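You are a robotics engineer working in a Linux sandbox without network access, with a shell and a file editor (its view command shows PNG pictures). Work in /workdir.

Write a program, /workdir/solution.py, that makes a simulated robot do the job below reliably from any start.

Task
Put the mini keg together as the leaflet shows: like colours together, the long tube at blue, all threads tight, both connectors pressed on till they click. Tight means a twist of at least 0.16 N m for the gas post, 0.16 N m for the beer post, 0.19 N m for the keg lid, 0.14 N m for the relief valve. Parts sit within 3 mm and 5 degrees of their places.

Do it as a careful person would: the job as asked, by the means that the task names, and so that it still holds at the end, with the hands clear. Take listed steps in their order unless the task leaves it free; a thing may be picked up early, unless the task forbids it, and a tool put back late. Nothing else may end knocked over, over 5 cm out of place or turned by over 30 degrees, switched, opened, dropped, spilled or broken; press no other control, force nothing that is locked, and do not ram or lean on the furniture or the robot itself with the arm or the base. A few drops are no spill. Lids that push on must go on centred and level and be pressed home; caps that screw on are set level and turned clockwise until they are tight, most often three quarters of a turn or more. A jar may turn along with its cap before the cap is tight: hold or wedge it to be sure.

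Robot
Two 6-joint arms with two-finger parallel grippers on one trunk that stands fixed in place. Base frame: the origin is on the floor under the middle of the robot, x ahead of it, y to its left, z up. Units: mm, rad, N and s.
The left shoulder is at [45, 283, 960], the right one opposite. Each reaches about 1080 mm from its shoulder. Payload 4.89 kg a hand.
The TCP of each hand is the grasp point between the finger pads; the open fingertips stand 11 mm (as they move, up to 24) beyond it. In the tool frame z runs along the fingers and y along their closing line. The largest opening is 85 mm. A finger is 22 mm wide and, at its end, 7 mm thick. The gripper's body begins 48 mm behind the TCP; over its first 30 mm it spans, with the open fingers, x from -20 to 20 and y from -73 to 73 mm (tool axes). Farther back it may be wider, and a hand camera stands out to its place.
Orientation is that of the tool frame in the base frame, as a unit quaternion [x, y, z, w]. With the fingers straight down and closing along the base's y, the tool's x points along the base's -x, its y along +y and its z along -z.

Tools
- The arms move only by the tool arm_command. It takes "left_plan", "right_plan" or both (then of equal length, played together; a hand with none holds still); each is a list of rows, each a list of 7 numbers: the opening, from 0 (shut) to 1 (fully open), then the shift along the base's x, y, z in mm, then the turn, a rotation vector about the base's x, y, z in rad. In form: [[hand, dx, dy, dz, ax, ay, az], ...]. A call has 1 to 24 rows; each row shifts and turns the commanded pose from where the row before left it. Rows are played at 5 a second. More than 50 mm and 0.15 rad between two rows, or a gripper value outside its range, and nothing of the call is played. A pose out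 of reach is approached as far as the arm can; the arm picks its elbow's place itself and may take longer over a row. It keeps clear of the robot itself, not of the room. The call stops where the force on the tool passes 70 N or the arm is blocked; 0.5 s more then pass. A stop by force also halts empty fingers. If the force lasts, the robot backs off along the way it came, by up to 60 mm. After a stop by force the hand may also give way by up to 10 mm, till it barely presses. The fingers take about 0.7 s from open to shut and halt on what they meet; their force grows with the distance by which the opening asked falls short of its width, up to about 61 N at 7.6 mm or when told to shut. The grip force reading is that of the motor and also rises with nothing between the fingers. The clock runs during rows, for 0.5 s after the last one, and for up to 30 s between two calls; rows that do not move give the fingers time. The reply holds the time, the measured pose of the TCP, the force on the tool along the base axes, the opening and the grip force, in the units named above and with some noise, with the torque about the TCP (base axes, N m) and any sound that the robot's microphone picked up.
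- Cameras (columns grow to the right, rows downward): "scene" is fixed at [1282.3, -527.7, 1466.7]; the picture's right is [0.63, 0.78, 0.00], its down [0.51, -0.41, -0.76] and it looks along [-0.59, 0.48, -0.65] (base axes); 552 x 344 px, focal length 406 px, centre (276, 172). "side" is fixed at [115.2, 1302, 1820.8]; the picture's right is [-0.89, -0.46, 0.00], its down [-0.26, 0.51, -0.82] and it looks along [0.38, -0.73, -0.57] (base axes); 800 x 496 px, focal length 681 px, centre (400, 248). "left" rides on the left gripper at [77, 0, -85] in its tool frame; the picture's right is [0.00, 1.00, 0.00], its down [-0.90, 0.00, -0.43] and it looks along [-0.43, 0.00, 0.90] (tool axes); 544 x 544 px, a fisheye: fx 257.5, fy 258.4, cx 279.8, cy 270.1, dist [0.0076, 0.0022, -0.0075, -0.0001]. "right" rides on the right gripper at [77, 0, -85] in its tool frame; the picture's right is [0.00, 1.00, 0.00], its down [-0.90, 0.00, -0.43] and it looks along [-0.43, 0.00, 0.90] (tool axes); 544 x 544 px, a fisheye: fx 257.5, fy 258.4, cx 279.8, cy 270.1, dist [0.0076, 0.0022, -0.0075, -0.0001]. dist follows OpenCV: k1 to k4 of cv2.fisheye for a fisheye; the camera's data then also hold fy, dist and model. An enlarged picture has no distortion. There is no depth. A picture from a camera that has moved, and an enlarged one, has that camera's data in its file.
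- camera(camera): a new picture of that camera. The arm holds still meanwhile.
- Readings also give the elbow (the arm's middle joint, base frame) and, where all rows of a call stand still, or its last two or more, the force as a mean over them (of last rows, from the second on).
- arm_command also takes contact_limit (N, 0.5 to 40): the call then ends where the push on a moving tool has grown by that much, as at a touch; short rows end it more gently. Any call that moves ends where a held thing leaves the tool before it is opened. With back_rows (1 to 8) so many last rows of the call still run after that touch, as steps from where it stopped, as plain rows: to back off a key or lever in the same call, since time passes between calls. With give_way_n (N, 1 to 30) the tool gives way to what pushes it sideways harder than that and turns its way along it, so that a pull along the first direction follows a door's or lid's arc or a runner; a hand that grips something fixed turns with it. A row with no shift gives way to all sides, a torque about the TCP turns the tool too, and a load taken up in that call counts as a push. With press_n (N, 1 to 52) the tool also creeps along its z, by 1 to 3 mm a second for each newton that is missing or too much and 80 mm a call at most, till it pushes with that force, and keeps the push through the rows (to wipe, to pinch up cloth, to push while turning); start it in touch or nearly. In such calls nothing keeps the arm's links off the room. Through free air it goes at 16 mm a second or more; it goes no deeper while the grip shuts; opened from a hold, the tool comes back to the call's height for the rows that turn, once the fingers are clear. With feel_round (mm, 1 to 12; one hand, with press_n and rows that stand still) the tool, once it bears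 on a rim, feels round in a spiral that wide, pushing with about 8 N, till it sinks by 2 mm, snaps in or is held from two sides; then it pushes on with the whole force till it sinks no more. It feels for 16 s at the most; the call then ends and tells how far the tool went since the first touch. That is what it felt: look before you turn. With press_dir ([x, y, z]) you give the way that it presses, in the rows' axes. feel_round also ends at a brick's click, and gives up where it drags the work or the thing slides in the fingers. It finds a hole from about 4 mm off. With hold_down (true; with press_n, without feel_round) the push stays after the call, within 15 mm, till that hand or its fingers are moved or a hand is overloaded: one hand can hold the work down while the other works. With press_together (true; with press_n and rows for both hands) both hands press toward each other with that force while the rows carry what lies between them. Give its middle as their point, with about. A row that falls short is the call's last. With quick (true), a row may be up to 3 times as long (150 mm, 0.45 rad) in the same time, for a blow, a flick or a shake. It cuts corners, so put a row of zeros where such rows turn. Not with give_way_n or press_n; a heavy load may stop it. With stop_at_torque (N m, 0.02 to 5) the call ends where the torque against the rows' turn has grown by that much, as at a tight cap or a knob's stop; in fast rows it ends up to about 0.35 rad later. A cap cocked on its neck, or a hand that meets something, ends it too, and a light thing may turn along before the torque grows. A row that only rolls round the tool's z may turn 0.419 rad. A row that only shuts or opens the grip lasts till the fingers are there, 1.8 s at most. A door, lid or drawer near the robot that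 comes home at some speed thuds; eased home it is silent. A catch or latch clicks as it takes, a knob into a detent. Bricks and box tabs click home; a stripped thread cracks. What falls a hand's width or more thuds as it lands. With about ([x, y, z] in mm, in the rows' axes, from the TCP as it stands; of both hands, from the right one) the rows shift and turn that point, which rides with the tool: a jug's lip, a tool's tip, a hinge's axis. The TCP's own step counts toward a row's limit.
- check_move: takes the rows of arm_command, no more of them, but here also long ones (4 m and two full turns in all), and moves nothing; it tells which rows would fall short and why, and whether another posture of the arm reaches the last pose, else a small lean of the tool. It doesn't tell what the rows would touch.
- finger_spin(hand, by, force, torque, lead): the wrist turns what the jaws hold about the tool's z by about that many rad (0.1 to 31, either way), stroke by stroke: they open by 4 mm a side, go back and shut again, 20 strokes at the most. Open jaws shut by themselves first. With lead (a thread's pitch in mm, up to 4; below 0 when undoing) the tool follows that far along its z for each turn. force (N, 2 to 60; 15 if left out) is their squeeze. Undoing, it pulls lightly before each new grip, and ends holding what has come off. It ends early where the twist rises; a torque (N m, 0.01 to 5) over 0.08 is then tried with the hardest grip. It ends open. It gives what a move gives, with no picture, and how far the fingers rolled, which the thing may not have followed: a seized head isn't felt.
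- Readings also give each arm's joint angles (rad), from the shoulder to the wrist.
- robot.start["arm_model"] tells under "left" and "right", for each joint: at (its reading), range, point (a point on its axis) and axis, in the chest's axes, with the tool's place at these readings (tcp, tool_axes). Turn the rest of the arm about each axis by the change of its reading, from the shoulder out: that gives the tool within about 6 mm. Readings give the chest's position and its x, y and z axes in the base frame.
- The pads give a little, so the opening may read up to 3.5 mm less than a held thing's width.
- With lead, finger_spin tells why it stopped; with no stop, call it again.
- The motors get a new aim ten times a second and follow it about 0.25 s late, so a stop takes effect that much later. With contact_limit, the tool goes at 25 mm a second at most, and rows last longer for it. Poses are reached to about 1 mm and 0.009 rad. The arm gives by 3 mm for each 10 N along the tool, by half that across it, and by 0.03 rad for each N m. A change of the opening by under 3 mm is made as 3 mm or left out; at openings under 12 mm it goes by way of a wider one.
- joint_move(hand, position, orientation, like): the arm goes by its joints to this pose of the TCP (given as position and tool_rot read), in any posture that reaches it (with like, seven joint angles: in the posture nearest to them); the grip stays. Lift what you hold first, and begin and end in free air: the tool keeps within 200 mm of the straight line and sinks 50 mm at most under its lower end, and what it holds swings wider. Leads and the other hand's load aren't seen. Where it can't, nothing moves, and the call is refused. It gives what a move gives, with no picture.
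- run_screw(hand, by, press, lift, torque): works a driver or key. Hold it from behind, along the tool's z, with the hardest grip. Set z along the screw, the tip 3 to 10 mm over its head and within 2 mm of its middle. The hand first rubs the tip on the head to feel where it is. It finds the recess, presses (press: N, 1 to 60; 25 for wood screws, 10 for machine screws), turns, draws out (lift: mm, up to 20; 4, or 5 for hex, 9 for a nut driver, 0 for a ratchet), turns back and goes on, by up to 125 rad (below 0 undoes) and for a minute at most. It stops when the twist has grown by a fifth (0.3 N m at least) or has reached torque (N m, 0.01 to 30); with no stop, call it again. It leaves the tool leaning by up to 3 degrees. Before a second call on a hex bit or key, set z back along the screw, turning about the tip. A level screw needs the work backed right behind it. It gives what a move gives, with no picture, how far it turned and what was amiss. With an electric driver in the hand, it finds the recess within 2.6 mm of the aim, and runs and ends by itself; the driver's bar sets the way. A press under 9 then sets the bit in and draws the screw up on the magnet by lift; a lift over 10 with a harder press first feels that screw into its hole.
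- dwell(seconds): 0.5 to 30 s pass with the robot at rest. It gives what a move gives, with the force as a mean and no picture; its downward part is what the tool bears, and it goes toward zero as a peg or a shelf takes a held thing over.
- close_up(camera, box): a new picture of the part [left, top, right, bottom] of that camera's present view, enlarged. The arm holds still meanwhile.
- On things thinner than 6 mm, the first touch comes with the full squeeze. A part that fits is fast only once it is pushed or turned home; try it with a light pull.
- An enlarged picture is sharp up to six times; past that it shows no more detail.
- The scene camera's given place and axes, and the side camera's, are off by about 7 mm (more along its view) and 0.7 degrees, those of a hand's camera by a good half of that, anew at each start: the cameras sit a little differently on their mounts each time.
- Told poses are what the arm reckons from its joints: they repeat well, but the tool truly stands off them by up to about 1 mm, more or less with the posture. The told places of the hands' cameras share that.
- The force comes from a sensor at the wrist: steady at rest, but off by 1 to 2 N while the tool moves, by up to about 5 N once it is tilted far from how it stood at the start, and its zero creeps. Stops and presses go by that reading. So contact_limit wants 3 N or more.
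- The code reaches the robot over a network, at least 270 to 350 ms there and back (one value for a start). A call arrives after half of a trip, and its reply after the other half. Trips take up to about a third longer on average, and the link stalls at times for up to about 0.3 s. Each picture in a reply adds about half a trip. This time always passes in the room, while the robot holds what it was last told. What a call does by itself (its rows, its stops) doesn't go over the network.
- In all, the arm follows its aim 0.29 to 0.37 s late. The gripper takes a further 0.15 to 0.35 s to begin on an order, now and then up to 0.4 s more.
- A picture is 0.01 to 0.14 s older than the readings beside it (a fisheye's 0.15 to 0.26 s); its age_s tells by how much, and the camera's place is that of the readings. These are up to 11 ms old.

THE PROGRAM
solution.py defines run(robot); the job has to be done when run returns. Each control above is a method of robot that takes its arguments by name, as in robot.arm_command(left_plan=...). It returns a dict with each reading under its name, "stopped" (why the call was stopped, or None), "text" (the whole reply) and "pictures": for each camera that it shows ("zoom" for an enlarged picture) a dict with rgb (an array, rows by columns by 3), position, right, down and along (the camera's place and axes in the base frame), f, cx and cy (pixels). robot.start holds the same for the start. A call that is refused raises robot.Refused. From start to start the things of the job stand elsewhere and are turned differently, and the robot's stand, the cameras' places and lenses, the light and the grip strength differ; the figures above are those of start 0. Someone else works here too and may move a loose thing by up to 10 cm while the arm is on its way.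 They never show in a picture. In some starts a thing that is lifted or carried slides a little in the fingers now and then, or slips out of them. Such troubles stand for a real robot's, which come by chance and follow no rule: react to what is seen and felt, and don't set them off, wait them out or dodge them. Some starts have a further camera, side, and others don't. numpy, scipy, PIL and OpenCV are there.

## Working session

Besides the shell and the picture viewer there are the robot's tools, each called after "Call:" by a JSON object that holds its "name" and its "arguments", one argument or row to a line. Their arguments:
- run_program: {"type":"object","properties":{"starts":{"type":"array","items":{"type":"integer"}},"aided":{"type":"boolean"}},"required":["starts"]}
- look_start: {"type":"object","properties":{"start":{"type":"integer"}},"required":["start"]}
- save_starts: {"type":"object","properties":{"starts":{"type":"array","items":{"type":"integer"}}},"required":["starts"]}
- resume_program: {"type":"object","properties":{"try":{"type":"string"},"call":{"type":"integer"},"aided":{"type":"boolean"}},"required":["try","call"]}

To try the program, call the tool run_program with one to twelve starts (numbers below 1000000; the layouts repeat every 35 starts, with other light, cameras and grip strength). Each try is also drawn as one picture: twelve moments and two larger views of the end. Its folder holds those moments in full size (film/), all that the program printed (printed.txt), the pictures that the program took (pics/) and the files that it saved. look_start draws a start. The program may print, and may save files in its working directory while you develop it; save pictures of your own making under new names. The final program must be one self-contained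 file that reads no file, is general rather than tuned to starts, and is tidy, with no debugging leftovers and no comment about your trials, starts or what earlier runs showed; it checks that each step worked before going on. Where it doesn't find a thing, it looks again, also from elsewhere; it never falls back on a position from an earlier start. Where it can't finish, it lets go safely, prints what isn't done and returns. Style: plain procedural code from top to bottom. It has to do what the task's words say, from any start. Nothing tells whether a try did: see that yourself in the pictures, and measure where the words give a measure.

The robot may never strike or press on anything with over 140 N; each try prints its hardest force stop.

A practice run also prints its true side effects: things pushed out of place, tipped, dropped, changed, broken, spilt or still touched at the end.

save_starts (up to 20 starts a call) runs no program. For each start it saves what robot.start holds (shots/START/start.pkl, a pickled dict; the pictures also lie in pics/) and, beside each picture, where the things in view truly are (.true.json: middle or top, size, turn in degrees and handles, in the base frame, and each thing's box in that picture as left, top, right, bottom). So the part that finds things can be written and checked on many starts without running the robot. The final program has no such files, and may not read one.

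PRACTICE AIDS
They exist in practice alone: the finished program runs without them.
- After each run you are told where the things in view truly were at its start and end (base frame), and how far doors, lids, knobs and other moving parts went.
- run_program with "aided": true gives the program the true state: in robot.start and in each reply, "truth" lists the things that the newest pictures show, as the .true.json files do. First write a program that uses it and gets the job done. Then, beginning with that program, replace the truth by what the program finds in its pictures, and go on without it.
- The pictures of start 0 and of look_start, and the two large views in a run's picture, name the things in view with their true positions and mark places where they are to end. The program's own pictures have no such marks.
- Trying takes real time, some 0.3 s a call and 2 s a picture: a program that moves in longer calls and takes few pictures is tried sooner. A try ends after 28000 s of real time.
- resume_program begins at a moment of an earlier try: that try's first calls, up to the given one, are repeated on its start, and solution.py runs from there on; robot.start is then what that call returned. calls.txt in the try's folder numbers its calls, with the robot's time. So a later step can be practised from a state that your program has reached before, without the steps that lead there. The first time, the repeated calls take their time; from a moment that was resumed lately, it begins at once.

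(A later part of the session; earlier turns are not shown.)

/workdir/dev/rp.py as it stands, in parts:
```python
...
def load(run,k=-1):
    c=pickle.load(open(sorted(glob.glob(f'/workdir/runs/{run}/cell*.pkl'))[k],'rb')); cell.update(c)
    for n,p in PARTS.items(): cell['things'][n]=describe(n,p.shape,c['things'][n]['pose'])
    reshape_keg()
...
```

View /workdir/runs/058_start221/film.png

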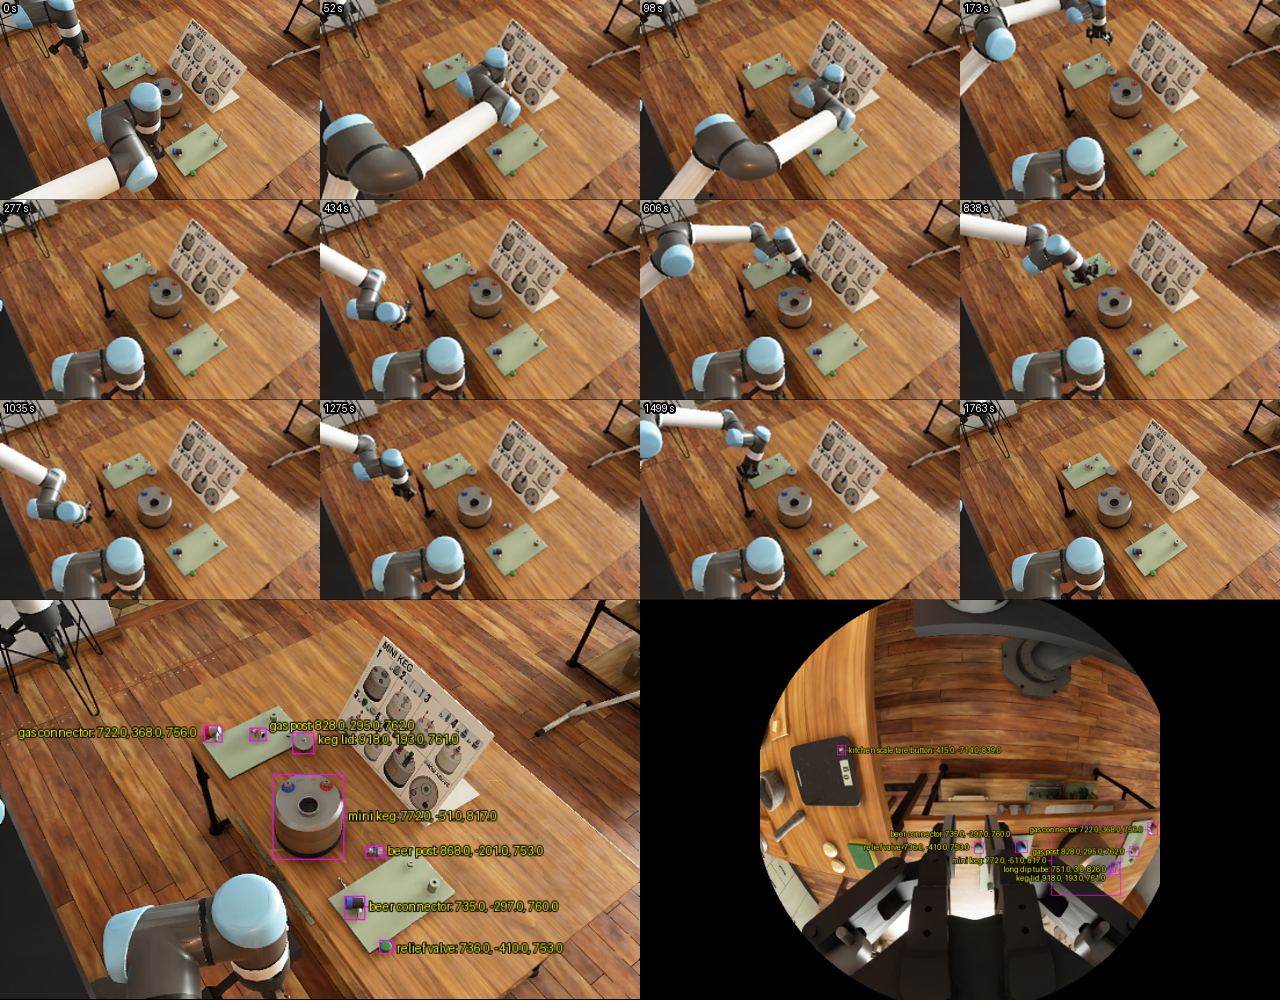

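```bash
cd /workdir && head -c 1500 runs/058_start221/calls.txt; echo; awk 'NR>=230 && NR<=330' runs/058_start221/calls.txt | cut -c1-170
```

```text
1 2.7 s arm_command
2 5.4 s arm_command
3 6.9 s arm_command
4 7.3 s close_up
5 10.0 s arm_command
6 11.5 s arm_command
7 12.0 s close_up
8 16.0 s arm_command
9 18.2 s arm_command
10 19.7 s arm_command
11 20.2 s close_up
12 22.9 s arm_command
13 24.4 s arm_command
14 24.7 s close_up
15 30.8 s arm_command
16 31.2 s close_up
17 33.6 s arm_command
18 34.0 s close_up
19 37.4 s arm_command
20 37.7 s close_up
21 41.2 s arm_command
22 41.7 s close_up
23 46.2 s arm_command
24 49.5 s arm_command
25 49.9 s close_up
26 52.2 s arm_command
27 52.6 s close_up
28 55.1 s arm_command
29 55.5 s close_up
30 58.1 s arm_command
31 58.5 s close_up
32 63.7 s arm_command
33 64.1 s close_up
34 67.6 s arm_command
35 68.0 s close_up
36 71.9 s arm_command
37 72.4 s close_up
38 76.8 s arm_command
39 77.2 s close_up
40 80.3 s arm_command
41 80.8 s close_up
42 87.2 s arm_command
43 87.6 s close_up
44 91.5 s arm_command
45 92.0 s close_up
46 97.9 s arm_command
47 98.5 s close_up
48 104.7 s arm_command
49 106.2 s arm_command
50 106.6 s close_up
51 112.5 s arm_command
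52 113.0 s close_up
53 116.3 s arm_command
54 116.7 s close_up
55 123.6 s arm_command
56 124.1 s close_up
57 128.0 s arm_command
58 128.3 s close_up
59 136.9 s arm_command
60 140.3 s arm_command
61 140.8 s close_up
62 144.7 s arm_command
63 145.0 s close_up
64 151.6 s arm_command
65 152.1 s close_up
66 155.2 s arm_command
67 155.6 s close_up
68 163.2 s arm_command
69 163.6 s close_up
70 166.5 s arm_command
71 166.9 s close_up
72 172.5 s arm_comma
230 619.8 s arm_command
231 622.6 s arm_command
232 623.1 s close_up
233 626.6 s arm_command
234 627.1 s close_up
235 632.2 s arm_command
236 638.3 s arm_command
237 642.8 s arm_command
238 643.2 s close_up
239 646.4 s arm_command
240 648.0 s arm_command
241 650.3 s arm_command
242 652.9 s arm_command
243 653.3 s close_up
244 660.8 s arm_command
245 664.9 s arm_command
246 667.5 s arm_command
247 670.7 s arm_command
248 672.8 s arm_command
249 675.0 s arm_command
250 676.9 s arm_command
251 677.3 s close_up
252 680.2 s arm_command
253 680.6 s close_up
254 684.2 s arm_command
255 690.2 s arm_command
256 692.1 s arm_command
257 692.5 s close_up
258 695.6 s arm_command
259 697.2 s arm_command
260 699.5 s arm_command
261 702.2 s arm_command
262 702.6 s close_up
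263 709.0 s arm_command
264 712.5 s arm_command
265 712.9 s close_up
266 715.0 s arm_command
267 715.5 s close_up
268 717.9 s arm_command
269 720.1 s arm_command
270 720.6 s close_up
271 721.2 s close_up
272 723.1 s arm_command
273 726.1 s arm_command
274 727.7 s arm_command
275 729.7 s arm_command
276 731.9 s arm_command
277 734.6 s arm_command
278 735.0 s close_up
279 739.7 s arm_command
280 744.6 s arm_command
281 745.0 s close_up
282 749.3 s arm_command
283 749.8 s close_up
284 753.0 s arm_command
285 753.4 s close_up
286 759.6 s arm_command
287 765.5 s arm_command
288 768.9 s arm_command
289 769.3 s close_up
290 772.2 s arm_command
291 773.9 s arm_command
292 776.1 s arm_command
293 778.8 s arm_command
294 779.3 s close_up
295 787.0 s arm_command
296 792.8 s arm_command
297 794.8 s arm_command
298 795.2 s close_up
299 797.3 s arm_command
300 797.7 s close_up
301 801.2 s arm_command
302 803.6 s arm_command
303 804.0 s close_up
304 804.8 s close_up
305 806.8 s arm_command
306 808.3 s arm_command
307 811.1 s arm_command
308 817.1 s arm_command
309 820.1 s arm_command
310 822.2 s arm_command
311 824.3 s arm_command
312 829.4 s arm_command
313 834.0 s arm_command
314 834.4 s close_up
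315 837.9 s arm_command
316 838.3 s close_up
317 843.3 s arm_command
318 846.9 s arm_command
319 847.3 s close_up
320 850.8 s arm_command
321 854.6 s arm_command
322 855.0 s close_up
323 859.9 s arm_command
324 860.3 s close_up
325 865.9 s arm_command
326 869.7 s arm_command
327 870.2 s close_up
328 876.9 s arm_command
329 880.2 s arm_command
330 880.7 s close_up
```

```bash
cd /workdir && cat src/6_handle.py
```

```text
# ---------------------------------------------------------------- taking and putting down

def standoff(hand, tool, opening):
    """A pose near a grip from which the open hand can go straight in, and to which it can back out."""
    back = -tool[:3, 2]
    ways = unit(np.array([back, UP, back + UP, back * (1, 1, 0.2)]))
    paths = frame(ways[:, None] * np.arange(3, 46, 3)[:, None]) @ tool
    gaps = ball_clearance(hand, paths, hand_balls(opening), obstacles(hand), False)
    return paths[np.argmax(np.minimum(gaps.min(axis=1), 2.5) + 0.03 * gaps[:, -1]
                           - 5 * (strain(hand, paths[:, -1]) > 1)), -1]


def still_there(hand, name):
    """A last look before the jaws go round a part; one that is mostly hidden counts as there."""
    thing = cell["things"][name]
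    target = heart(name, thing["pose"])
    view = snapshot(hand, target, 42)
    others = np.concatenate(known_clouds([name])[1:])
    blot(view["free"], view, others[length(others - view["pose"][:3, 3]) < length(target - view["pose"][:3, 3])], 1.5, 0)
    shown = sample(view["free"], project(view, carry(thing["pose"], thing["cloud"]))[None]).mean()
    spread = np.array([1, 1, 1, 0.01, 0.01, 0.01])
    _, match = fit([view], shape_edges(thing["shape"], 1), thing["pose"], heart(name, np.eye(4)), spread, (3, 1.5, 0.7))
    print("  still there", name, round(match, 2), round(shown, 2))  # DEBUG
    return match > 0.15 * thing["clarity"] or shown < 0.2


def holds(hand, width):
    return width - 4 < jaw_gap(hand) < width + 2.5


def grasp(name, hand, tool, grip):
    """Shuts the jaws on a part; tells whether it is between them."""
    thing = cell["things"][name]
    start = standoff(hand, tool, grip["opening"])
    set_jaws(hand, grip["opening"])
    if not travel(hand, start, rest=2) or not still_there(hand, name):
        return False
    near = shifted(tool, 0.1 * (start[:3, 3] - tool[:3, 3]))
    tips = fingertip(grip["width"]) * UP
    if move(hand, near, speed=5, contact_limit=8) or steer(hand, tips, point(tool, tips)) > 2:
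        move(hand, start, speed=15)
        return False
    set_jaws(hand, grip["width"] - 9)
    print("  gripped", name, jaw_gap(hand), cell["reading"][hand + "_wrist_force"], tool_pose(hand)[:3, 3] - tool[:3, 3])  # DEBUG
    if holds(hand, grip["width"]):
        return True
    if jaw_gap(hand) < max(grip["width"] - 7, 2) and not cell["reading"]["stopped"]:
        thing["not at"].append(heart(name, thing["pose"]))
    set_jaws(hand, max(grip["opening"], jaw_gap(hand) + 6))
    move(hand, start, speed=15)
    return False


def take(name, hand, tool, grip):
    """Grips a part and lifts it; tells whether the hand then holds it."""
    thing = cell["things"][name]
    if not grasp(name, hand, tool, grip):
        return False
    thing.update(grip=squared(inverse(tool_pose(hand)) @ thing["pose"]), width=grip["width"],
                 opening=grip["opening"], pose=None)
    cell.update(held=name, holder=hand)
    nudge(hand, 50 * UP, speed=10, rest=2)
    return holds(hand, grip["width"]) and measure_grip(name, [grip_view(hand, name)])


def squared(grip):
    """A part's pose in the tool frame once the jaws have centred it and lined it up."""
    axis = grip[:3, 2]
    pose = frame(turn=np.cross(axis, unit(axis * (1, 0, 1)))) @ grip
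    pose[:3, 3] = grip[:3, 3] * (1, 0, 1)
    return pose


def grip_tilt(grip):
    return np.arctan2(grip[0, 2], -grip[2, 2])


def grip_view(hand, name):
    """A picture of a held part, with the camera's pose in the tool frame."""
    view = snapshot(hand, heart(name, tool_pose(hand) @ cell["things"][name]["grip"]), 40)
    return dict(view, pose=inverse(view["tool"]) @ view["pose"], free=view["beside fingers"])


def fit_in_jaws(views, thing, grip, pinch, freedom):
    """Fits a held part, which can only slide and swing between the pads; gives the match and its pose.

    One camera hardly tells distance, or the swing of a slim part as a whole, so these are changed little.
    """
    way = pinch - views[0]["pose"][:3, 3]
    sight = frame(pinch) @ about(1, np.arctan2(way[0], way[2]))
    local = inverse(sight) @ grip

    def edges(_, eye):
        points, tangents, across, paints = outline(thing["shape"], point(inverse(local), eye), 0.7)
        return carry(local, points), tangents @ local[:3, :3].T, across @ local[:3, :3].T, paints

    skew = 0.4 / np.clip(length(grip[:3, 3] - pinch), 25, 50)
    swing = 0.002 if thing["kind"] in ("poppet", "tube") else 0.05 * freedom
    spread = np.array([freedom, 0.4, 0.3 * freedom, skew, swing, skew])
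    moved, match = fit(views, edges, sight, np.zeros(3), spread, (2.5, 1.2, 0.6))
    return match, moved @ local


def find_tip(views, shape, grip):
    """Swings a held tube about its flange till its far end lies where the pictures show it, if they do."""
    top = shape[0]["z"].max()
    flange = point(grip, top * UP)
    misses = grid(np.arange(-(top // 5), top // 5, 0.5), np.linspace(-1, 1, 9) * (0.4 + top / 90))
    poses = frame(flange, misses @ [(0, 1, 0), np.cross(grip[:3, 2], (0, 1, 0))] / top) @ frame(-flange) @ grip
    columns = outline(shape, point(inverse(grip), views[0]["pose"][:3, 3]), 0.6)
    end = [column[columns[0][:, 2] < 2.1] for column in columns]
    scores = edge_scores(views, lambda *_: end, poses, 1, 3)
    scores = scores - 0.04 * np.minimum(abs(misses) / (3, misses[-1, 1]), 1).sum(axis=1)
    best = scores.argmax()
    rival = scores[abs(misses[:, 0] - misses[best, 0]) > 2.5].max()
    print("  tip", misses[best], scores[best].round(2), rival.round(2))  # DEBUG
    return poses[best] if scores[best] > max(rival, 0.06) + 0.05 else grip


def measure_grip(name, views):
    """Sees how a part sits in the jaws, also after a slide or a swing; tells whether it can be set on its seat so.

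    A slide is measured too roughly for the shallow seats of poppet and valve.
    """
    thing = cell["things"][name]
    known = squared(thing["grip"])
    pinch = point(known, point(inverse(known), (0, 0, fingertip(thing["width"]) - 5)) * UP)
    match, grip = fit_in_jaws(views, thing, known, pinch, 0.7)
    first = match  # DEBUG
    slips = grid((-4, 0, 4), [0], (-4, 0, 4), [0], np.arange(-3, 4) * 0.035 if name == "long tube" else [0], [0])
    others = [fit_in_jaws(views[-1:], thing, trial, pinch, 1.5)
              for trial in frame(pinch + slips[:, :3], slips[:, 3:]) @ frame(-pinch) @ known]
    slipped = max(others, key=lambda found: found[0] - 0.004 * length(found[1][:3, 3] - grip[:3, 3]))
    slipped = fit_in_jaws(views, thing, slipped[1], pinch, 0.7)
    has_slid = slipped[0] > (1.2 if name == "long tube" else 1.35) * match
    if has_slid:
        match, grip = slipped
        print("  SLIPPED")  # DEBUG
        print(f"The {name} has slid in the fingers.")
    if thing["kind"] == "tube" and not tip_hidden(thing, grip_tilt(grip)):
        grip = find_tip(views, thing["shape"], grip)
    print("  in hand", name, round(first, 2), round(slipped[0], 2), grip[:3, 3] - known[:3, 3], turn_between(known, grip) / DEG, (turn_between(known, slipped[1])[1] / DEG).round(1))  # DEBUG
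    [keep("grip " + name, dict(view, known=known), thing["shape"], grip) for view in views]  # DEBUG
    if match < 0.12 * thing["clarity"]:
        return False
    thing["grip"] = grip
    held_truth(name)  # DEBUG
    return not (has_slid and thing["kind"] in ("poppet", "valve"))


def held_grip(name):
    thing = cell["things"][name]
    return {"pose": thing["grip"], "width": thing["width"], "opening": thing["opening"], "tilt": grip_tilt(thing["grip"])}


def let_go(hand):
    """Opens the jaws and backs away from what they held."""
    thing = cell["things"][cell["held"]]
    thing["pose"] = tool_pose(hand) @ thing["grip"]
    cell["held"] = None
    if thing["kind"] == "poppet":
        set_jaws(hand, thing["width"] + 3.2)
    set_jaws(hand, thing["opening"])
    move(hand, standoff(hand, tool_pose(hand), jaw_gap(hand)), speed=10)


def put_down(hand, name):
    """Leaves a held part on a board, if it can in such a way that the next grip will suit its seat."""
    thing, grip = cell["things"][name], held_grip(name)
    anyhow = (tool for ease in np.arange(0, 91, 7.5) * DEG for spot in free_spots(hand, name)
              for _, tool in lay_downs(hand, name, grip, spot, ease)[:2])
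    for tool in itertools.chain([staging(hand, name, grip)[1]], anyhow):
        if tool is not None and travel(hand, shifted(tool, 30 * UP)):
            if not nudge(hand, -26 * UP, speed=4, contact_limit=5):
                nudge(hand, -8 * UP, speed=0.7, contact_limit=3)
            let_go(hand)
            thing["put at"].append(heart(name, thing["pose"]))
        if not cell["held"] or not holds(hand, grip["width"]):
            return
    raise GivingUp(f"there is no place to put the {name} down")


def open_ways(name, others):
    """Directions in which a part can go 36 mm along the ground into the open, each with the room that it then has."""
    thing = cell["things"][name]
    for way in revolve(circle(24), 1, 0):
        path = carry(thing["pose"], thing["cloud"][::4]) + np.arange(0, 37, 6)[:, None, None] * way
        rooms = others.query(path)[0].min(axis=1)
        if (np.all(path[1:, :, 2] > support(path[1:]) - 3)
                and rooms.min() > min(rooms[0], 6) - 1 and rooms[-1] > min(rooms[0] + 8, 20)):
            yield way, min(rooms[-1], 40) - 20 * np.any(path[-1, :, 2] < ground(path[-1], 10) - 3)


def shove(name):
    """Pushes a part some way along the ground with the shut fingers, to where it has most room; tells whether it could."""
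    thing = cell["things"][name]
    cloud, middle = carry(thing["pose"], thing["cloud"]), heart(name, thing["pose"])
    hand = nearest_hand(middle)
    tree, others, shut = obstacles(hand), obstacles(hand, [name]), {"width": 0, "opening": 0}
    yaws, tilts = grid(circle(4), (0, 0.6)).T
    options = []
    for (way, room), rise in itertools.product(open_ways(name, others), (2, 5, 11)):
        spot = middle * (1, 1, 0) + (dot(cloud - middle, way).min() - 18) * way + (cloud[:, 2].min() + rise) * UP
        tools = (frame(spot + np.outer(PAD_HALF * tilts, UP)) @ about(2, np.arctan2(way[1], way[0]) + yaws)
                 @ DOWNWARD @ about(1, tilts) @ frame(-fingertip(0) * UP))
        tools = tools[hand_gaps(hand, shifted(tools, 40 * way), shut, others)[0] > 1]
        if len(tools) and spot[2] < cloud[:, 2].max() - 3:
            price, tool = cheapest(hand, tools, shut, tree, 45)
            options.append((price - 0.2 * room + 0.003 * length(spot - shoulder(hand) + 80 * way), tool, way))
    price, tool, way = min(options, key=lambda option: option[0], default=(np.inf, None, None))
    print("  SHOVE", name, price, way)  # DEBUG
    cell["opening"][hand] = 0
    if price == np.inf or not travel(hand, shifted(tool, 45 * UP), rest=4):
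        return False
    if not nudge(hand, -45 * UP, speed=5, contact_limit=6):
        nudge(hand, 40 * way, speed=3, contact_limit=8)
    nudge(hand, 45 * UP - 3 * way)
    return True


def pinch_out(name):
    """Pinches a short lying part by its ends and draws it into the open; tells whether a hand could try that."""
    thing = cell["things"][name]
    options = []
    for hand in HANDS:
        others = obstacles(hand, [name])
        for (price, tool, grip), (way, room) in itertools.product(picks(hand, name, thing["pose"], end_grips(name))[:12],
                                                                  open_ways(name, others)):
            if hand_gaps(hand, shifted(tool, np.outer((0, 12, 24, 36), way)), grip, others).min() > 0.6:
                options.append((price - 0.2 * room, hand, tool, grip, way))
    if not options:
        return False
    price, hand, tool, grip, way = min(options, key=lambda option: option[0])
    print("  PINCH", name, hand, round(price, 1), round(grip["price"], 1), tool[:3, 2], way)  # DEBUG
    if grasp(name, hand, tool, grip):
        nudge(hand, 36 * way + 0.5 * UP, speed=3, contact_limit=8)
        thing["pose"] = shifted(thing["pose"], (tool_pose(hand) - tool)[:3, 3] * (1, 1, 0))
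        set_jaws(hand, grip["opening"])
        move(hand, standoff(hand, tool_pose(hand), jaw_gap(hand)), speed=10)
    return True


def move_keg(shift):
    """Lifts the keg a little, by its neck or by the lid once that is on, and sets it down elsewhere.

    The jaws close along the line through the keg's middle, so that it cannot swing between them.
    """
    keg = cell["things"]["keg"]
    width, tips = (57.8, 7) if inside(keg["shape"], NECK + 18 * UP) else (50, 2.7)
    grip = {"width": width, "opening": width + 10}
    yaws, tilts = (grid((-15, 0, 15, 165, 180, 195), (-15, 0, 15)) * DEG).T
    tools = (keg["pose"] @ frame(NECK + np.outer(tips + PAD_HALF * abs(tilts), UP)) @ about(2, yaws)
             @ DOWNWARD @ about(1, tilts) @ frame(-fingertip(width) * UP))
    beside_neck = carry(keg["pose"], keg["cloud"][length((keg["cloud"] - NECK)[:, :2]) > width / 2 + 1])
    tree = cKDTree(np.concatenate(known_clouds(["keg"]) + [beside_neck]))
    options = [(cheapest(hand, tool[None], grip, tree, 55)[0] + abs(np.sin(yaw)) + abs(tilt), tool, hand)
               for hand in HANDS for tool, yaw, tilt in zip(tools, yaws, tilts)
               if strain(hand, shifted(tool, shift + 55 * UP)) < 1]
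    price, tool, hand = min(options, key=lambda option: option[0], default=(np.inf, None, None))
    print("  move keg", shift, price, hand)  # DEBUG
    if price == np.inf:
        return
    set_jaws(hand, grip["opening"])
    if not travel(hand, shifted(tool, 55 * UP), rest=2):
        return
    tool = inverse(keg["pose"]) @ tool
    if sight_keg(hand, NECK, keg["shape"]) and not nudge(hand, -51 * UP, speed=5, contact_limit=6):
        steer(hand, np.zeros(3), (keg["pose"] @ tool)[:3, 3])
        set_jaws(hand, width - 9)
        if holds(hand, width):
            start = tool_pose(hand)[:3, 3]
            nudge(hand, 9 * UP, speed=3, rest=2)
            nudge(hand, shift, speed=5, contact_limit=10)
            nudge(hand, (start - tool_pose(hand)[:3, 3] - 1.5) * UP, speed=2, contact_limit=12)
            keg["pose"] = shifted(keg["pose"], (tool_pose(hand)[:3, 3] - start) * (1, 1, 0))
    back_off(hand)
    find_keg_again()
    tell(cell["robot"], "keg")  # DEBUG


def back_off(hand):
    set_jaws(hand, jaw_gap(hand) + 10)
    nudge(hand, 55 * UP, speed=10)


def keg_strain(shifts):
    """For shifts of the keg, how hard its farthest port would be to reach from straight above."""
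    over_ports = carry(cell["things"]["keg"]["pose"], np.array([GAS_PORT + 112 * UP, BEER_PORT + 112 * UP, NECK + 90 * UP]))
    tools = frame(over_ports + shifts[:, None]) @ DOWNWARD
    return np.min([strain(hand, tools) for hand in HANDS], axis=0).max(axis=1)


def keg_shifts():
    """Shifts of the keg, with prices that grow with their length, with lack of room and with the arms' strain."""
    centre = cell["things"]["keg"]["pose"][:2, 3]
    shifts = grid(*[np.arange(-200, 201, 5)] * 2, [0])
    others = np.concatenate(known_clouds(["keg"]) + [carry(board, board_edges(None, UP)[0]) for board in cell["boards"]])
    room = cKDTree(others[:, :2]).query(centre + np.multiply.outer((0.4, 0.7, 1), shifts[:, :2]))[0].min(axis=0) - 87
    barred = np.maximum(keg_strain(shifts) - 0.7, 0) + (room < 8)
    return shifts, length(shifts) + 2 * np.maximum(60 - room, 0) + 1000 * barred


def draw_keg_near():
    """Moves the keg, no farther than needed, to where all its ports can be reached from above."""
    for _ in range(3):
        if keg_strain(np.zeros((1, 3))) > 0.9:
            shifts, prices = keg_shifts()
            move_keg(shifts[prices.argmin()])


def move_keg_from(spot):
    """Moves the keg away from a spot at its foot; tells whether it has left it more room."""
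    before = (cell["things"]["keg"]["pose"][:3, 3] - spot) * (1, 1, 0)
    if not 85 < length(before) < 150:
        return False
    shifts, prices = keg_shifts()
    move_keg(shifts[np.argmin(prices + 20 * np.maximum(160 - length(before + shifts), 0))])
    return length((cell["things"]["keg"]["pose"][:3, 3] - spot)[:2]) > length(before) + 5
```

```bash
cd /workdir && ls runs/058_start221/pics | awk -F_ '$1>=270 && $1<=335' | grep json | head -80 | tr '\n' ' '; echo; python3 - <<'E'
import json,glob,os
for f in sorted(glob.glob('runs/058_start221/pics/*.json')):
    n=int(os.path.basename(f).split('_')[0])
    if 250<=n<=345 and 'true' not in f:
        d=json.load(open(f))
        print(os.path.basename(f), [round(x) for x in d['position']], [round(x,2) for x in d['along']], round(d['f']))
E
```

```text
276_zoom.json 278_zoom.json 283_zoom.json 288_zoom.json 297_zoom.json 299_zoom.json 303_zoom.json 308_zoom.json 312_zoom.json 314_zoom.json 317_zoom.json 318_zoom.json 325_zoom.json 328_zoom.json 331_zoom.json 333_zoom.json 
252_zoom.json [851, -82, 1052] [0.12, 0.56, -0.82] 372
254_zoom.json [848, 14, 932] [0.41, 0.14, -0.9] 1003
257_zoom.json [956, 108, 922] [-0.27, -0.51, -0.82] 1010
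265_zoom.json [848, 14, 933] [0.41, 0.13, -0.9] 1012
268_zoom.json [955, 108, 922] [-0.27, -0.5, -0.82] 1011
276_zoom.json [834, 34, 933] [0.41, 0.14, -0.9] 1018
278_zoom.json [976, 86, 931] [-0.4, -0.16, -0.9] 1010
283_zoom.json [943, 95, 912] [-0.15, -0.17, -0.97] 1050
288_zoom.json [942, 94, 916] [-0.15, -0.17, -0.97] 779
297_zoom.json [774, 202, 951] [-0.33, 0.28, -0.9] 1012
299_zoom.json [722, 330, 937] [-0.1, -0.37, -0.92] 1010
303_zoom.json [660, 305, 898] [0.39, -0.38, -0.84] 1035
308_zoom.json [659, 306, 902] [0.39, -0.38, -0.84] 801
312_zoom.json [780, 37, 1040] [0.26, -0.76, -0.59] 804
314_zoom.json [821, 51, 1041] [0.26, -0.76, -0.59] 804
317_zoom.json [801, 43, 1023] [0.26, -0.76, -0.59] 886
318_zoom.json [801, 43, 1023] [0.26, -0.76, -0.59] 234
325_zoom.json [736, 24, 1060] [0.43, -0.2, -0.88] 915
328_zoom.json [864, -154, 1061] [-0.19, 0.43, -0.88] 915
331_zoom.json [952, -444, 1043] [-0.21, 0.32, -0.92] 827
333_zoom.json [846, -328, 1046] [0.34, -0.27, -0.9] 827
337_zoom.json [852, -292, 1009] [0.41, -0.43, -0.8] 1078
342_zoom.json [880, -318, 1037] [0.41, -0.43, -0.8] 829
```

```bash
cd /workdir && cat src/3_robot.py
```

```text
# ---------------------------------------------------------------- the arms

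HANDS = ("left", "right")
OTHER = {"left": "right", "right": "left"}
SIDE = {"left": 1, "right": -1}
WRIST_OFFSET, WRIST_LINK, HAND_LENGTH = 134.0, 100.0, 242.0
WIDEST = 85.0
DOWNWARD = about(1, np.pi)
CAMERA_MOUNT = frame((77, 0, -85), (0, -np.arcsin(0.43), 0)) @ about(2, np.pi / 2)

cell = {}  # all that is known of the robot and the things on the table


class GivingUp(Exception):
    """The job cannot be finished; the message tells why."""


def shoulder(hand):
    return np.add(cell["reading"]["chest position"], (60, 420 * SIDE[hand], 0))


def posture(hand, poses):
    """For tool poses: the angles pan, pitch, sway and roll, the arm's stretch, and the wrist's joints."""
    along = poses[..., :3, 2]
    centre = poses[..., :3, 3] - HAND_LENGTH * along
    way = centre - shoulder(hand)
    pan = np.arctan2(way[..., 1], way[..., 0]) + SIDE[hand] * np.arcsin(np.minimum(WRIST_OFFSET / length(way[..., :2]), 1))
    out, left = revolve(pan, 1, 0), revolve(pan + np.pi / 2, 1, 0)
    link = unit(np.cross(along, left))
    angles = np.stack([pan, -np.arctan2(link[..., 2], dot(link, out)), np.arcsin(np.clip(dot(along, left), -1, 1)),
                       np.arctan2(dot(link, poses[..., :3, 1]), -dot(link, poses[..., :3, 0]))], axis=-1)
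    bend = centre - WRIST_LINK * link
    forearm_end = bend + SIDE[hand] * WRIST_OFFSET * left
    return angles, length(forearm_end - shoulder(hand)), np.stack([centre, bend, forearm_end], axis=-2)


def strain(hand, poses):
    """How near poses are to the arm's limits: 0 when easy, 1 or more when out of reach."""
    angles, stretch, _ = posture(hand, poses)
    pan, pitch, sway, roll = np.moveaxis(angles, -1, 0)
    return np.max([0 * pan, (stretch - 760) / 50, (380 - stretch) / 100, (pitch - 0.7) / 0.4, (-pitch - 1.2) / 0.4,
                   (abs(sway) - 0.8) / 0.35, (abs(roll) - 2.5) / 0.35, (abs(pan) - 1.7) / 0.3], axis=0)


def fingertip(opening):
    """How far the fingertips stand beyond the TCP."""
    return np.sqrt(55.1 ** 2 - (opening / 2 - 6.6) ** 2) - 30.3


def hand_balls(opening):
    """Balls that fill the hand, in the tool frame: rows of x, y, z and radius."""
    half, tip = opening / 2, fingertip(opening)
    finger = np.concatenate([grid((-7.7, -2.6, 2.6, 7.7), [half + 3.3], tip - np.linspace(3.3, 34, 6), [3.3]),
                             grid((-10.9, 10.9), (half, half + 6.6), [tip], [0]),
                             grid((-3, 3), [half + 7], tip - np.array([17, 23]), [5]),
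                             grid((-2, 2), [half + 8], tip - np.array([30, 37]), [7]),
                             grid((-12, 0, 12), [half + 7], tip - np.array([50, 62]), [9]),
                             grid((-3, 3), [half + 17], [tip - 55], [9]),
                             grid((-3, 3), [half / 2 + 26], [tip - 82], [19]),
                             [(0, 18, -70, 24)]]
                            + [np.linspace((x, half + 27, tip - 57, 11), (x, half / 8 + 57, tip - 98, 11), 5)
                               for x in (-12, 0, 12)])
    body = [(0, 0, -85, 43), (0, 0, -115, 48), (0, 0, -160, 50), (0, 0, -200, 50), (80, 0, -92, 30), (50, 0, -115, 32)]
    return np.concatenate([finger, finger * [1, -1, 1, 1], body])


# ---------------------------------------------------------------- keeping clear

TABLE = 740.0
BOARD_SIZE = np.array([260.0, 160.0, 9.0])


def depth_in(oblong, size, points):
    """How far inside an oblong's rim points are, seen from above; below zero outside it."""
    local = (points - oblong[:3, 3]) @ oblong[:3, :2]
    return np.min(size[:2] / 2 - abs(local), axis=-1)


def ground(points, radius=0.0):
    """The height of the table or board under points."""
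    raised = np.zeros(np.shape(points)[:-1], bool)
    for board in cell["boards"]:
        raised = raised | (depth_in(board, BOARD_SIZE, points) > -radius)
    return TABLE + BOARD_SIZE[2] * raised


def support(points, radius=0.0):
    """The height of what a part would rest on: the ground or the keg's plate."""
    over_keg = length((points - cell["things"]["keg"]["pose"][:3, 3])[..., :2]) < PLATE_RADIUS
    return np.where(over_keg, TABLE + PLATE, ground(points, radius))


def known_clouds(without):
    """Points on all that stands on the table, but for some things. A missing part counts where it was last seen."""
    clouds = list(cell["fixtures"])
    for name, thing in cell["things"].items():
        pose = thing["last seen"] if thing["pose"] is None else thing["pose"]
        if pose is not None and name not in (*without, *cell["fitted"], cell["held"]):
            clouds.append(carry(pose, thing["cloud"]))
    return clouds


def obstacles(hand, without=()):
    """A search tree of points on everything that a hand has to keep off."""
    idle = tool_pose(OTHER[hand])
    column = revolve(circle(16)[:, None], 120, np.arange(-30, 330, 40)).reshape(-1, 3)
    clouds = [column + idle[:3, 3], column + posture(OTHER[hand], idle)[2][1] - 60 * UP]
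    return cKDTree(np.concatenate(clouds + known_clouds(without)), balanced_tree=False)


def clearance(hand, poses, opening, tree, floor=True):
    """For each tool pose, the gap left by hand, wrist and load; at most 40 mm."""
    balls = hand_balls(opening)
    if cell["held"]:
        thing = cell["things"][cell["held"]]
        load = carry(thing["grip"], thing["cloud"][::6])
        balls = np.concatenate([balls, np.column_stack([load, np.zeros(len(load))])])
    return ball_clearance(hand, poses, balls, tree, floor)


def ball_clearance(hand, poses, balls, tree, floor):
    centres = np.concatenate([carry(poses, balls[:, :3]), posture(hand, poses)[2]], axis=-2)
    radii = np.concatenate([balls[:, 3], (72, 72, 72)])
    gaps = np.full(centres.shape[:-1], 40.0)
    for group in (radii < 10, radii >= 10):
        gaps[..., group] = tree.query(centres[..., group, :], distance_upper_bound=radii[group].max() + 40)[0] - radii[group]
    above = centres[..., 2] - radii - ground(centres, radii)
    return np.minimum(np.minimum(gaps, np.where(floor | (radii >= 10), above, 40)).min(axis=-1), 40)


# ---------------------------------------------------------------- moving

def tool_pose(hand):
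    reading = cell["reading"]
    return frame(reading[hand + "_position"], Rotation.from_quat(reading[hand + "_tool_rot"]).as_rotvec())


def heard(sound):
    return any(line.startswith("heard") and sound in line for line in cell["reading"]["text"].splitlines())


def jaw_gap(hand):
    return cell["reading"][hand + "_gripper_width"]


def between(hand, start, goal, shift=40.0, turn=0.14):
    """Poses from one to another, in a straight line, with the wrist's joints turning evenly."""
    angles = posture(hand, np.stack([start, goal]))[0]
    count = int(max(length(goal[:3, 3] - start[:3, 3]) / shift, length(turn_between(start, goal)) / turn)) + 1
    while True:
        steps = np.linspace(angles[0], angles[1], count + 1)
        poses = frame(np.linspace(start[:3, 3], goal[:3, 3], count + 1),
                      Rotation.from_euler("ZYX", steps[:, :3]).as_rotvec()) @ DOWNWARD @ about(2, steps[:, 3])
        if length(turn_between(poses[:-1], poses[1:])).max() <= turn:
            return poses
        count += 1


def play(hand, steps, **options):
    """Plays rows of shifts and turns; tells why they were stopped, or None."""
    rows = [[cell["opening"][hand] / WIDEST] + [float(value) for value in step] for step in steps]
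    for first in range(0, len(rows), 24):
        cell["reading"] = cell["robot"].arm_command(**{hand + "_plan": rows[first:first + 24]}, **options)
        if cell["reading"]["stopped"]:
            cell["aim"][hand] = tool_pose(hand)
            break
    return cell["reading"]["stopped"]


def move(hand, *goals, speed=40.0, rest=0, **options):
    """Moves through poses by `speed` mm a row, then stands for `rest` rows.

    The arm turns in steps of about a degree, so turns count from the last aim, not from the reading.
    """
    here, steps = tool_pose(hand), []
    if length(turn_between(here, cell["aim"][hand])) < 0.03:
        here[:3, :3] = cell["aim"][hand][:3, :3]
    for start, goal in zip((here,) + goals, goals):
        poses = between(hand, start, goal, speed)
        steps += [np.zeros(6)] * bool(steps)
        steps += list(np.column_stack([np.diff(poses[:, :3, 3], axis=0), turn_between(poses[:-1], poses[1:])]))
    cell["aim"][hand] = goals[-1]
    return play(hand, steps + [np.zeros(6)] * rest, **options)


def nudge(hand, shift, speed=15.0, rest=0, **options):
    """Shifts the tool without turning it."""
    count = int(length(shift) / speed) + 1
    return play(hand, [np.append(shift / count, np.zeros(3))] * count + [np.zeros(6)] * rest, **options)


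def steer(hand, spot, target):
    """Shifts the tool till a spot that rides with it is as near a target as the arm's steps allow; gives the miss."""
    for tolerance in (0.4, 0.55, 0.7, 0.8, np.inf):
        miss = target - point(tool_pose(hand), spot)
        if length(miss[:2]) < tolerance and abs(miss[2]) < tolerance + 0.15:
            break
        if nudge(hand, miss, speed=5, rest=1, contact_limit=10):
            break
    return length(miss)


def set_jaws(hand, opening):
    cell["opening"][hand] = float(np.clip(opening, 0, WIDEST))
    play(hand, np.zeros((3, 6)))


def high_ways(hand, start, goal):
    """Corner poses of ways that rise, cross and sink again, the lowest first."""
    heights = np.arange(min(start[2, 3], goal[2, 3]) + 40, TABLE + 480, 25 if cell["held"] else 50)
    detours = sorted(itertools.product(heights, (0, 60, 150)), key=lambda way: way[0] + 2 * way[1] * bool(cell["held"]))
    return [[shifted(end, max(height - end[2, 3], 0) * UP + pull * unit((shoulder(hand) - end[:3, 3]) * (1, 1, 0)))
             for end in (start, goal) if pull or height > end[2, 3]] + [goal] for height, pull in detours]


def low_ways(hand, low, high, opening, tree):
    """Poses, ends included, of ways that cross low over the table, climb beside the keg and pass over its top.

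    Those come first that keep the load lowest, and farthest from the table's edge before the robot.
    """
    keg, load = cell["things"]["keg"], cell["things"][cell["held"]]
    headroom = carry(high @ load["grip"], load["cloud"])[:, 2].min() - TABLE - keg["cloud"][:, 2].max()
    over = shifted(high, max(25 - headroom, 5) * UP)
    straight = between(hand, low, high)
    straight = straight[np.linspace(0, len(straight) - 1, 5).astype(int)]
    ring = carry(keg["pose"], revolve(*grid(circle(16), (130, 155, 190, 240, 300)).T, 0))
    ways = [straight]
    for spot, turn, rise in itertools.product(ring, straight[[0, 2, 3, 4]], (10, 35, 60, 90)):
        foot, head = turn.copy(), over.copy()
        foot[:3, 3], head[:2, 3] = (*spot[:2], low[2, 3] + rise), spot[:2]
        ways.append([low, foot, head, over, high])
    ways = np.array(ways)
    places = np.linspace(ways[:, :-1, :3, 3], ways[:, 1:, :3, 3], 5)
    x, _, z = np.moveaxis(carry(inverse(work_frame()), places), -1, 0)
    rows = np.maximum(length(places[-1] - places[0]) / 32, length(np.diff(posture(hand, ways)[0], axis=1)) / 0.14)
    prices = dot(rows, np.mean(z ** 2 * np.exp(-x / 100), axis=0))
    past_keg = length((places[2:, :, 0] - keg["pose"][:3, 3])[..., :2]).min(axis=0) > 120
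    usable = past_keg & (strain(hand, ways[:, 1:3]).max(axis=1) < 1)
    for way in ways[usable][prices[usable].argsort()]:
        if clearance(hand, shifted(way[1:3], np.outer((-20, 0), UP)), opening, tree).min() > 22:
            yield way


def route(hand, goal):
    """Corner poses of a free way to a goal, or None. A narrow way is taken only where there is no roomy one."""
    start, tree = tool_pose(hand), obstacles(hand)
    opening = max(jaw_gap(hand), cell["opening"][hand])
    margins = clearance(hand, np.stack([start, goal]), opening, tree) - 2
    if margins[1] < -1.7:
        return None
    climb, preferred = goal[2, 3] - start[2, 3], ()
    if cell["held"] and abs(climb) > 70:
        order = 1 if climb > 0 else -1
        ways = low_ways(hand, *(start, goal)[::order], opening, tree)
        preferred = ((22, list(way[::order][1:])) for way in itertools.islice(ways, 100))
    for room, corners in itertools.chain(preferred, itertools.product((22, 9), [[goal]] + high_ways(hand, start, goal))):
        poses = np.concatenate([between(hand, a, b, 15, 0.12) for a, b in zip([start] + corners, corners)])
        if strain(hand, poses).max() > max(1.05, strain(hand, start) + 0.01):
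            continue
        gone = np.cumsum(np.append(0, length(np.diff(point(poses, (80, 0, 0)), axis=0))))
        needed = np.minimum(np.minimum(margins[0] + room * gone / 150, margins[1] + room * (gone[-1] - gone) / 150), room)
        if np.all(clearance(hand, poses, opening, tree) >= needed):
            return corners
    return None


def park(hand):
    home = frame(shoulder(hand) + (380, 20 * SIDE[hand], 150)) @ DOWNWARD
    if length(tool_pose(hand)[:3, 3] - home[:3, 3]) > 10:
        move(hand, *(route(hand, home) or [shifted(tool_pose(hand), 100 * UP), home]))


def travel(hand, goal, rest=0):
    """Takes the hand round all obstacles to a pose; tells whether it got there."""
    park(OTHER[hand])
    corners = route(hand, goal)
    if corners is None:
        return False
    stopped = move(hand, *corners, speed=32 if cell["held"] else 48, rest=rest)
    if stopped and "force" in stopped:
        print("  KNOCK", tool_pose(hand)[:3, 3])  # DEBUG
        nudge(hand, 80 * UP, speed=5, contact_limit=20)
        cell["knocks"] += 1
        if cell["knocks"] > 2:
            raise GivingUp("the hands keep striking something unseen")
    reached = tool_pose(hand)
    return length(reached[:3, 3] - goal[:3, 3]) < 5 and length(turn_between(reached, goal)) < 0.03


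# ---------------------------------------------------------------- looking

def mask_fingers(view, tool):
    """Marks what the fingers hide of a picture, leaving the slit between them free."""
    half = view["opening"] / 2
    balls = hand_balls(view["opening"])
    balls = balls[(balls[:, 2] > -80) & (balls[:, 3] > 4)]
    slim = balls[:, 3] < 10
    balls[slim, 1] = np.copysign(np.maximum(abs(balls[slim, 1]), half + balls[slim, 3] + 1), balls[slim, 1])
    blot(view["free"], view, carry(tool, balls[:, :3]), balls[:, 3] + 0.5, 0)
    pad = grid((-11.3, 11.3), (-0.4, 7.1), (0.4, -38)) + (0, half, fingertip(view["opening"]))
    for corners in (pad, pad * (1, -1, 1)):
        cv2.fillConvexPoly(view["free"], cv2.convexHull(np.rint(project(view, carry(tool, corners))).astype(np.int32)), 0)


def snapshot(hand, target, radius):
    """An enlarged picture, by a hand's camera, of what lies within a radius of a point."""
    tool, lens = tool_pose(hand), cell["lens"][hand]
    lens["pose"] = tool @ cell["mount"][hand]
    size = np.array(lens["rgb"].shape[1::-1])
    half = np.clip(radius * pixels_per_mm(lens, target), size[0] / 12, size[0] / 3)
    middle = np.clip(project(lens, target), half, size - half)
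    box = [int(value) for value in (*(middle - half), *(middle + half))]
    picture = cell["robot"].close_up(camera=hand, box=box)["pictures"]["zoom"]
    aim = inverse(tool @ CAMERA_MOUNT) @ camera_pose(picture)
    aim[:3, 3] = 0
    view = make_view(picture, lens["pose"] @ aim, cell["cast"][hand])
    view.update(hand=hand, tool=tool, opening=jaw_gap(hand))
    mask_fingers(view, tool)
    view["beside fingers"] = view["free"].copy()
    if cell["held"]:
        thing = cell["things"][cell["held"]]
        blot(view["free"], view, carry(tool @ thing["grip"], thing["cloud"]), 1.5, 0)
    return view


def pad_edges(view, eye):
    """The straight edges of the finger pads, in the tool frame, in the form that outline gives."""
    half, tip = view["opening"] / 2, fingertip(view["opening"])
    ends = np.array([[(-10.9, 0, -5), (-10.9, 0, -36)], [(-6, 0, 0), (6, 0, 0)], [(10.9, 6.6, -5), (10.9, 6.6, -36)],
                     [(10.9, 1.4, -5), (10.9, 1.4, -36)], [(10.05, 1, -2.3), (10.05, 5.6, -2.3)],
                     [(10.9, 2.5, -37.3), (10.9, 6, -37.3)], [(-10.9, 0.5, -37.3), (-10.9, 3, -37.3)]]) + (0, half, tip)
    return straight_edges(np.concatenate([ends, ends * (1, -1, 1)]), eye, 10, (PLAIN, PLAIN))


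def find_pads(views):
    """The tool's pose as pictures of its fingers show it, and how well it fits."""
    middle, spread = np.array([0, 0, 5.0]), np.array([8, 8, 8, 0.008, 0.008, 0.008])
    round_about = grid((-6, 0, 6), (-6, 0, 6), (-7, 0, 7)) @ CAMERA_MOUNT[:3, :3].T
    along_fingers = np.outer(np.arange(-12, 13, 3), UP)
    best = views[0]["tool"], 0
    for shifts in (round_about, along_fingers):
        rough = [fit(views, pad_edges, guess, middle, spread, (4, 2, 1))[0] for guess in best[0] @ frame(shifts)]
        best = max((fit(views, pad_edges, pose, middle, 3 * spread, (1, 0.7, 0.7)) for pose in rough),
                   key=lambda found: found[1])
    return best


def calibrate(hand):
    """Finds how the camera truly sits on its hand, from pictures of the fingers; if unsure, again elsewhere."""
    park(hand)
    for enough in (0.33, 0.3, 0.27, 0.2):
        views = []
        for opening in (17, WIDEST):
            set_jaws(hand, opening)
            play(hand, np.zeros((2, 6)))
            views.append(snapshot(hand, point(tool_pose(hand), (0, 0, 0)), 55))
        for view in views:
            view["pose"] = views[0]["tool"] @ inverse(view["tool"]) @ view["pose"]
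            view["free"][:] = 1
        seen, match = find_pads(views)
        print("  calibrated", hand, round(match, 2))  # DEBUG
        if match > enough:
            cell["mount"][hand] = inverse(seen) @ views[0]["tool"] @ cell["mount"][hand]
            return
        nudge(hand, np.array([45.0, 0, 15]))
    raise GivingUp(f"the {hand} hand's camera does not show its fingers")


def viewpoints(hand, target, distance, wish):
    """Tool poses from which the hand's camera sees a point, best first; wish prices the ways of looking."""
    turns = grid(circle(18), np.array([-15, 0, 15, 30, 45]) * DEG, np.array([-25, 0, 25]) * DEG)
    poses = about(2, turns[:, 0]) @ about(1, turns[:, 1]) @ about(0, turns[:, 2]) @ DOWNWARD
    sight = point(about(1, -(18 if distance < 250 else 5) * DEG), UP)
    poses = frame(target) @ poses @ frame(-cell["mount"][hand][:3, 3] - distance * sight)
    fingertips = carry(poses, grid([0], (-WIDEST / 2, WIDEST / 2), [fingertip(0)]))
    poses = poses[(strain(hand, poses) < 0.95) & (fingertips[..., 2].min(axis=1) > TABLE + 55)]
    ways = poses[:, :3, :3] @ sight
    swing = abs(posture(hand, poses)[0] - posture(hand, tool_pose(hand))[0])[:, 1:].sum(axis=1)
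    order = np.argsort(wish(ways) + 0.08 * swing + 0.2 * strain(hand, poses))
    tree = obstacles(hand)
    for pose, way in zip(poses[order], ways[order]):
        line_of_sight = target - np.outer(np.arange(50, distance, 10), way)
        if clearance(hand, pose, WIDEST, tree) > 20 and tree.query(line_of_sight)[0].min() > 18:
            yield pose


def look(hand, target, distance, radius, others=(), slant=20 * DEG):
    """Pictures a point from above, at a slant and from another side than the other views; None if it can't."""
    def wish(ways):
        price = abs(np.arccos(-ways[:, 2]) - slant)
        for view in others:
            price += 2 * np.maximum(2 * slant - length(ways - unit(target - view["pose"][:3, 3])), 0)
        return price

    for pose in itertools.islice(viewpoints(hand, target, distance, wish), 4):
        if travel(hand, pose, rest=2):
            return snapshot(hand, target, radius)
    return None


def nearest_hand(place):
    return min(HANDS, key=lambda hand: length(place - shoulder(hand)))


def describe(name, shape, pose=None):
    cloud = np.concatenate([skin([body], 5 if body["r"].max() > 50 else 2)[0] for body in shape])
    return {"kind": name.split()[-1], "shape": shape, "cloud": cloud, "marks": paint_marks(shape),
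            "clarity": FAINT.get(name, 1), "pose": pose, "last seen": pose, "askew": False,
            "failed": [], "not at": [], "put at": []}


def set_up(robot):
    things = {name: describe(name, part.shape) for name, part in PARTS.items()}
    things["keg"] = describe("keg", keg_shape())
    cell.update(robot=robot, reading=robot.start, boards=[], fixtures=[], things=things, fitted={}, held=None,
                knocks=0, keg_doubts=0, opening={hand: WIDEST for hand in HANDS},
                mount={hand: CAMERA_MOUNT for hand in HANDS}, cast={hand: np.zeros(2) for hand in HANDS},
                lens={hand: make_view(robot.start["pictures"][hand], None) for hand in HANDS})
    cell["aim"] = {hand: tool_pose(hand) for hand in HANDS}
```

```bash
cd /workdir && python3 - <<'E'
import json,glob,os
fs=[f for f in sorted(glob.glob('runs/058_start221/pics/*.json')) if 'true' not in f and 'zoom' in f]
calls=[l.split() for l in open('runs/058_start221/calls.txt')]
cu=[(int(c[0]),float(c[1])) for c in calls if c[3]=='close_up']
print(len(fs),len(cu))
for f,c in zip(fs,cu):
    if 225<=c[0]<=345:
        d=json.load(open(f))
        print(c, os.path.basename(f), [round(x) for x in d['position']], [round(x,2) for x in d['along']], round(d['f']))
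E
```

```text
265 265
(225, 595.8) 268_zoom.json [955, 108, 922] [-0.27, -0.5, -0.82] 1011
(232, 623.1) 276_zoom.json [834, 34, 933] [0.41, 0.14, -0.9] 1018
(234, 627.1) 278_zoom.json [976, 86, 931] [-0.4, -0.16, -0.9] 1010
(238, 643.2) 283_zoom.json [943, 95, 912] [-0.15, -0.17, -0.97] 1050
(243, 653.3) 288_zoom.json [942, 94, 916] [-0.15, -0.17, -0.97] 779
(251, 677.3) 297_zoom.json [774, 202, 951] [-0.33, 0.28, -0.9] 1012
(253, 680.6) 299_zoom.json [722, 330, 937] [-0.1, -0.37, -0.92] 1010
(257, 692.5) 303_zoom.json [660, 305, 898] [0.39, -0.38, -0.84] 1035
(262, 702.6) 308_zoom.json [659, 306, 902] [0.39, -0.38, -0.84] 801
(265, 712.9) 312_zoom.json [780, 37, 1040] [0.26, -0.76, -0.59] 804
(267, 715.5) 314_zoom.json [821, 51, 1041] [0.26, -0.76, -0.59] 804
(270, 720.6) 317_zoom.json [801, 43, 1023] [0.26, -0.76, -0.59] 886
(271, 721.2) 318_zoom.json [801, 43, 1023] [0.26, -0.76, -0.59] 234
(278, 735.0) 325_zoom.json [736, 24, 1060] [0.43, -0.2, -0.88] 915
(281, 745.0) 328_zoom.json [864, -154, 1061] [-0.19, 0.43, -0.88] 915
(283, 749.8) 331_zoom.json [952, -444, 1043] [-0.21, 0.32, -0.92] 827
(285, 753.4) 333_zoom.json [846, -328, 1046] [0.34, -0.27, -0.9] 827
(289, 769.3) 337_zoom.json [852, -292, 1009] [0.41, -0.43, -0.8] 1078
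(294, 779.3) 342_zoom.json [880, -318, 1037] [0.41, -0.43, -0.8] 829
(298, 795.2) 347_zoom.json [744, -60, 1156] [0.28, 0.53, -0.8] 830
(300, 797.7) 349_zoom.json [704, -40, 1157] [0.28, 0.53, -0.8] 830
(303, 804.0) 352_zoom.json [725, -47, 1141] [0.27, 0.51, -0.82] 1294
(304, 804.8) 353_zoom.json [725, -47, 1141] [0.27, 0.51, -0.82] 529
(314, 834.4) 363_zoom.json [820, 101, 1057] [-0.33, -0.33, -0.88] 906
(316, 838.3) 366_zoom.json [662, -40, 1071] [0.45, 0.36, -0.82] 915
(319, 847.3) 369_zoom.json [669, -240, 1069] [0.33, 0.56, -0.76] 373
(322, 855.0) 372_zoom.json [704, 111, 1093] [0.33, -0.27, -0.9] 373
(324, 860.3) 374_zoom.json [874, 83, 1087] [-0.18, -0.06, -0.98] 372
(327, 870.2) 377_zoom.json [824, -170, 1069] [0.61, 0.22, -0.76] 373
(330, 880.7) 380_zoom.json [487, 161, 939] [0.33, -0.28, -0.9] 1020
(332, 885.0) 383_zoom.json [608, 94, 930] [-0.43, 0.01, -0.9] 1012
(334, 889.2) 385_zoom.json [607, 167, 945] [-0.08, -0.42, -0.9] 1011
(336, 893.5) 387_zoom.json [610, 30, 936] [-0.2, 0.38, -0.9] 1011
(338, 897.3) 389_zoom.json [557, 28, 929] [-0.21, 0.38, -0.9] 1011
(340, 901.6) 391_zoom.json [554, 166, 938] [-0.08, -0.42, -0.9] 1012
(342, 908.9) 393_zoom.json [611, 214, 938] [-0.08, -0.42, -0.9] 1020
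(344, 912.8) 395_zoom.json [641, 83, 930] [-0.32, 0.29, -0.9] 1011
```

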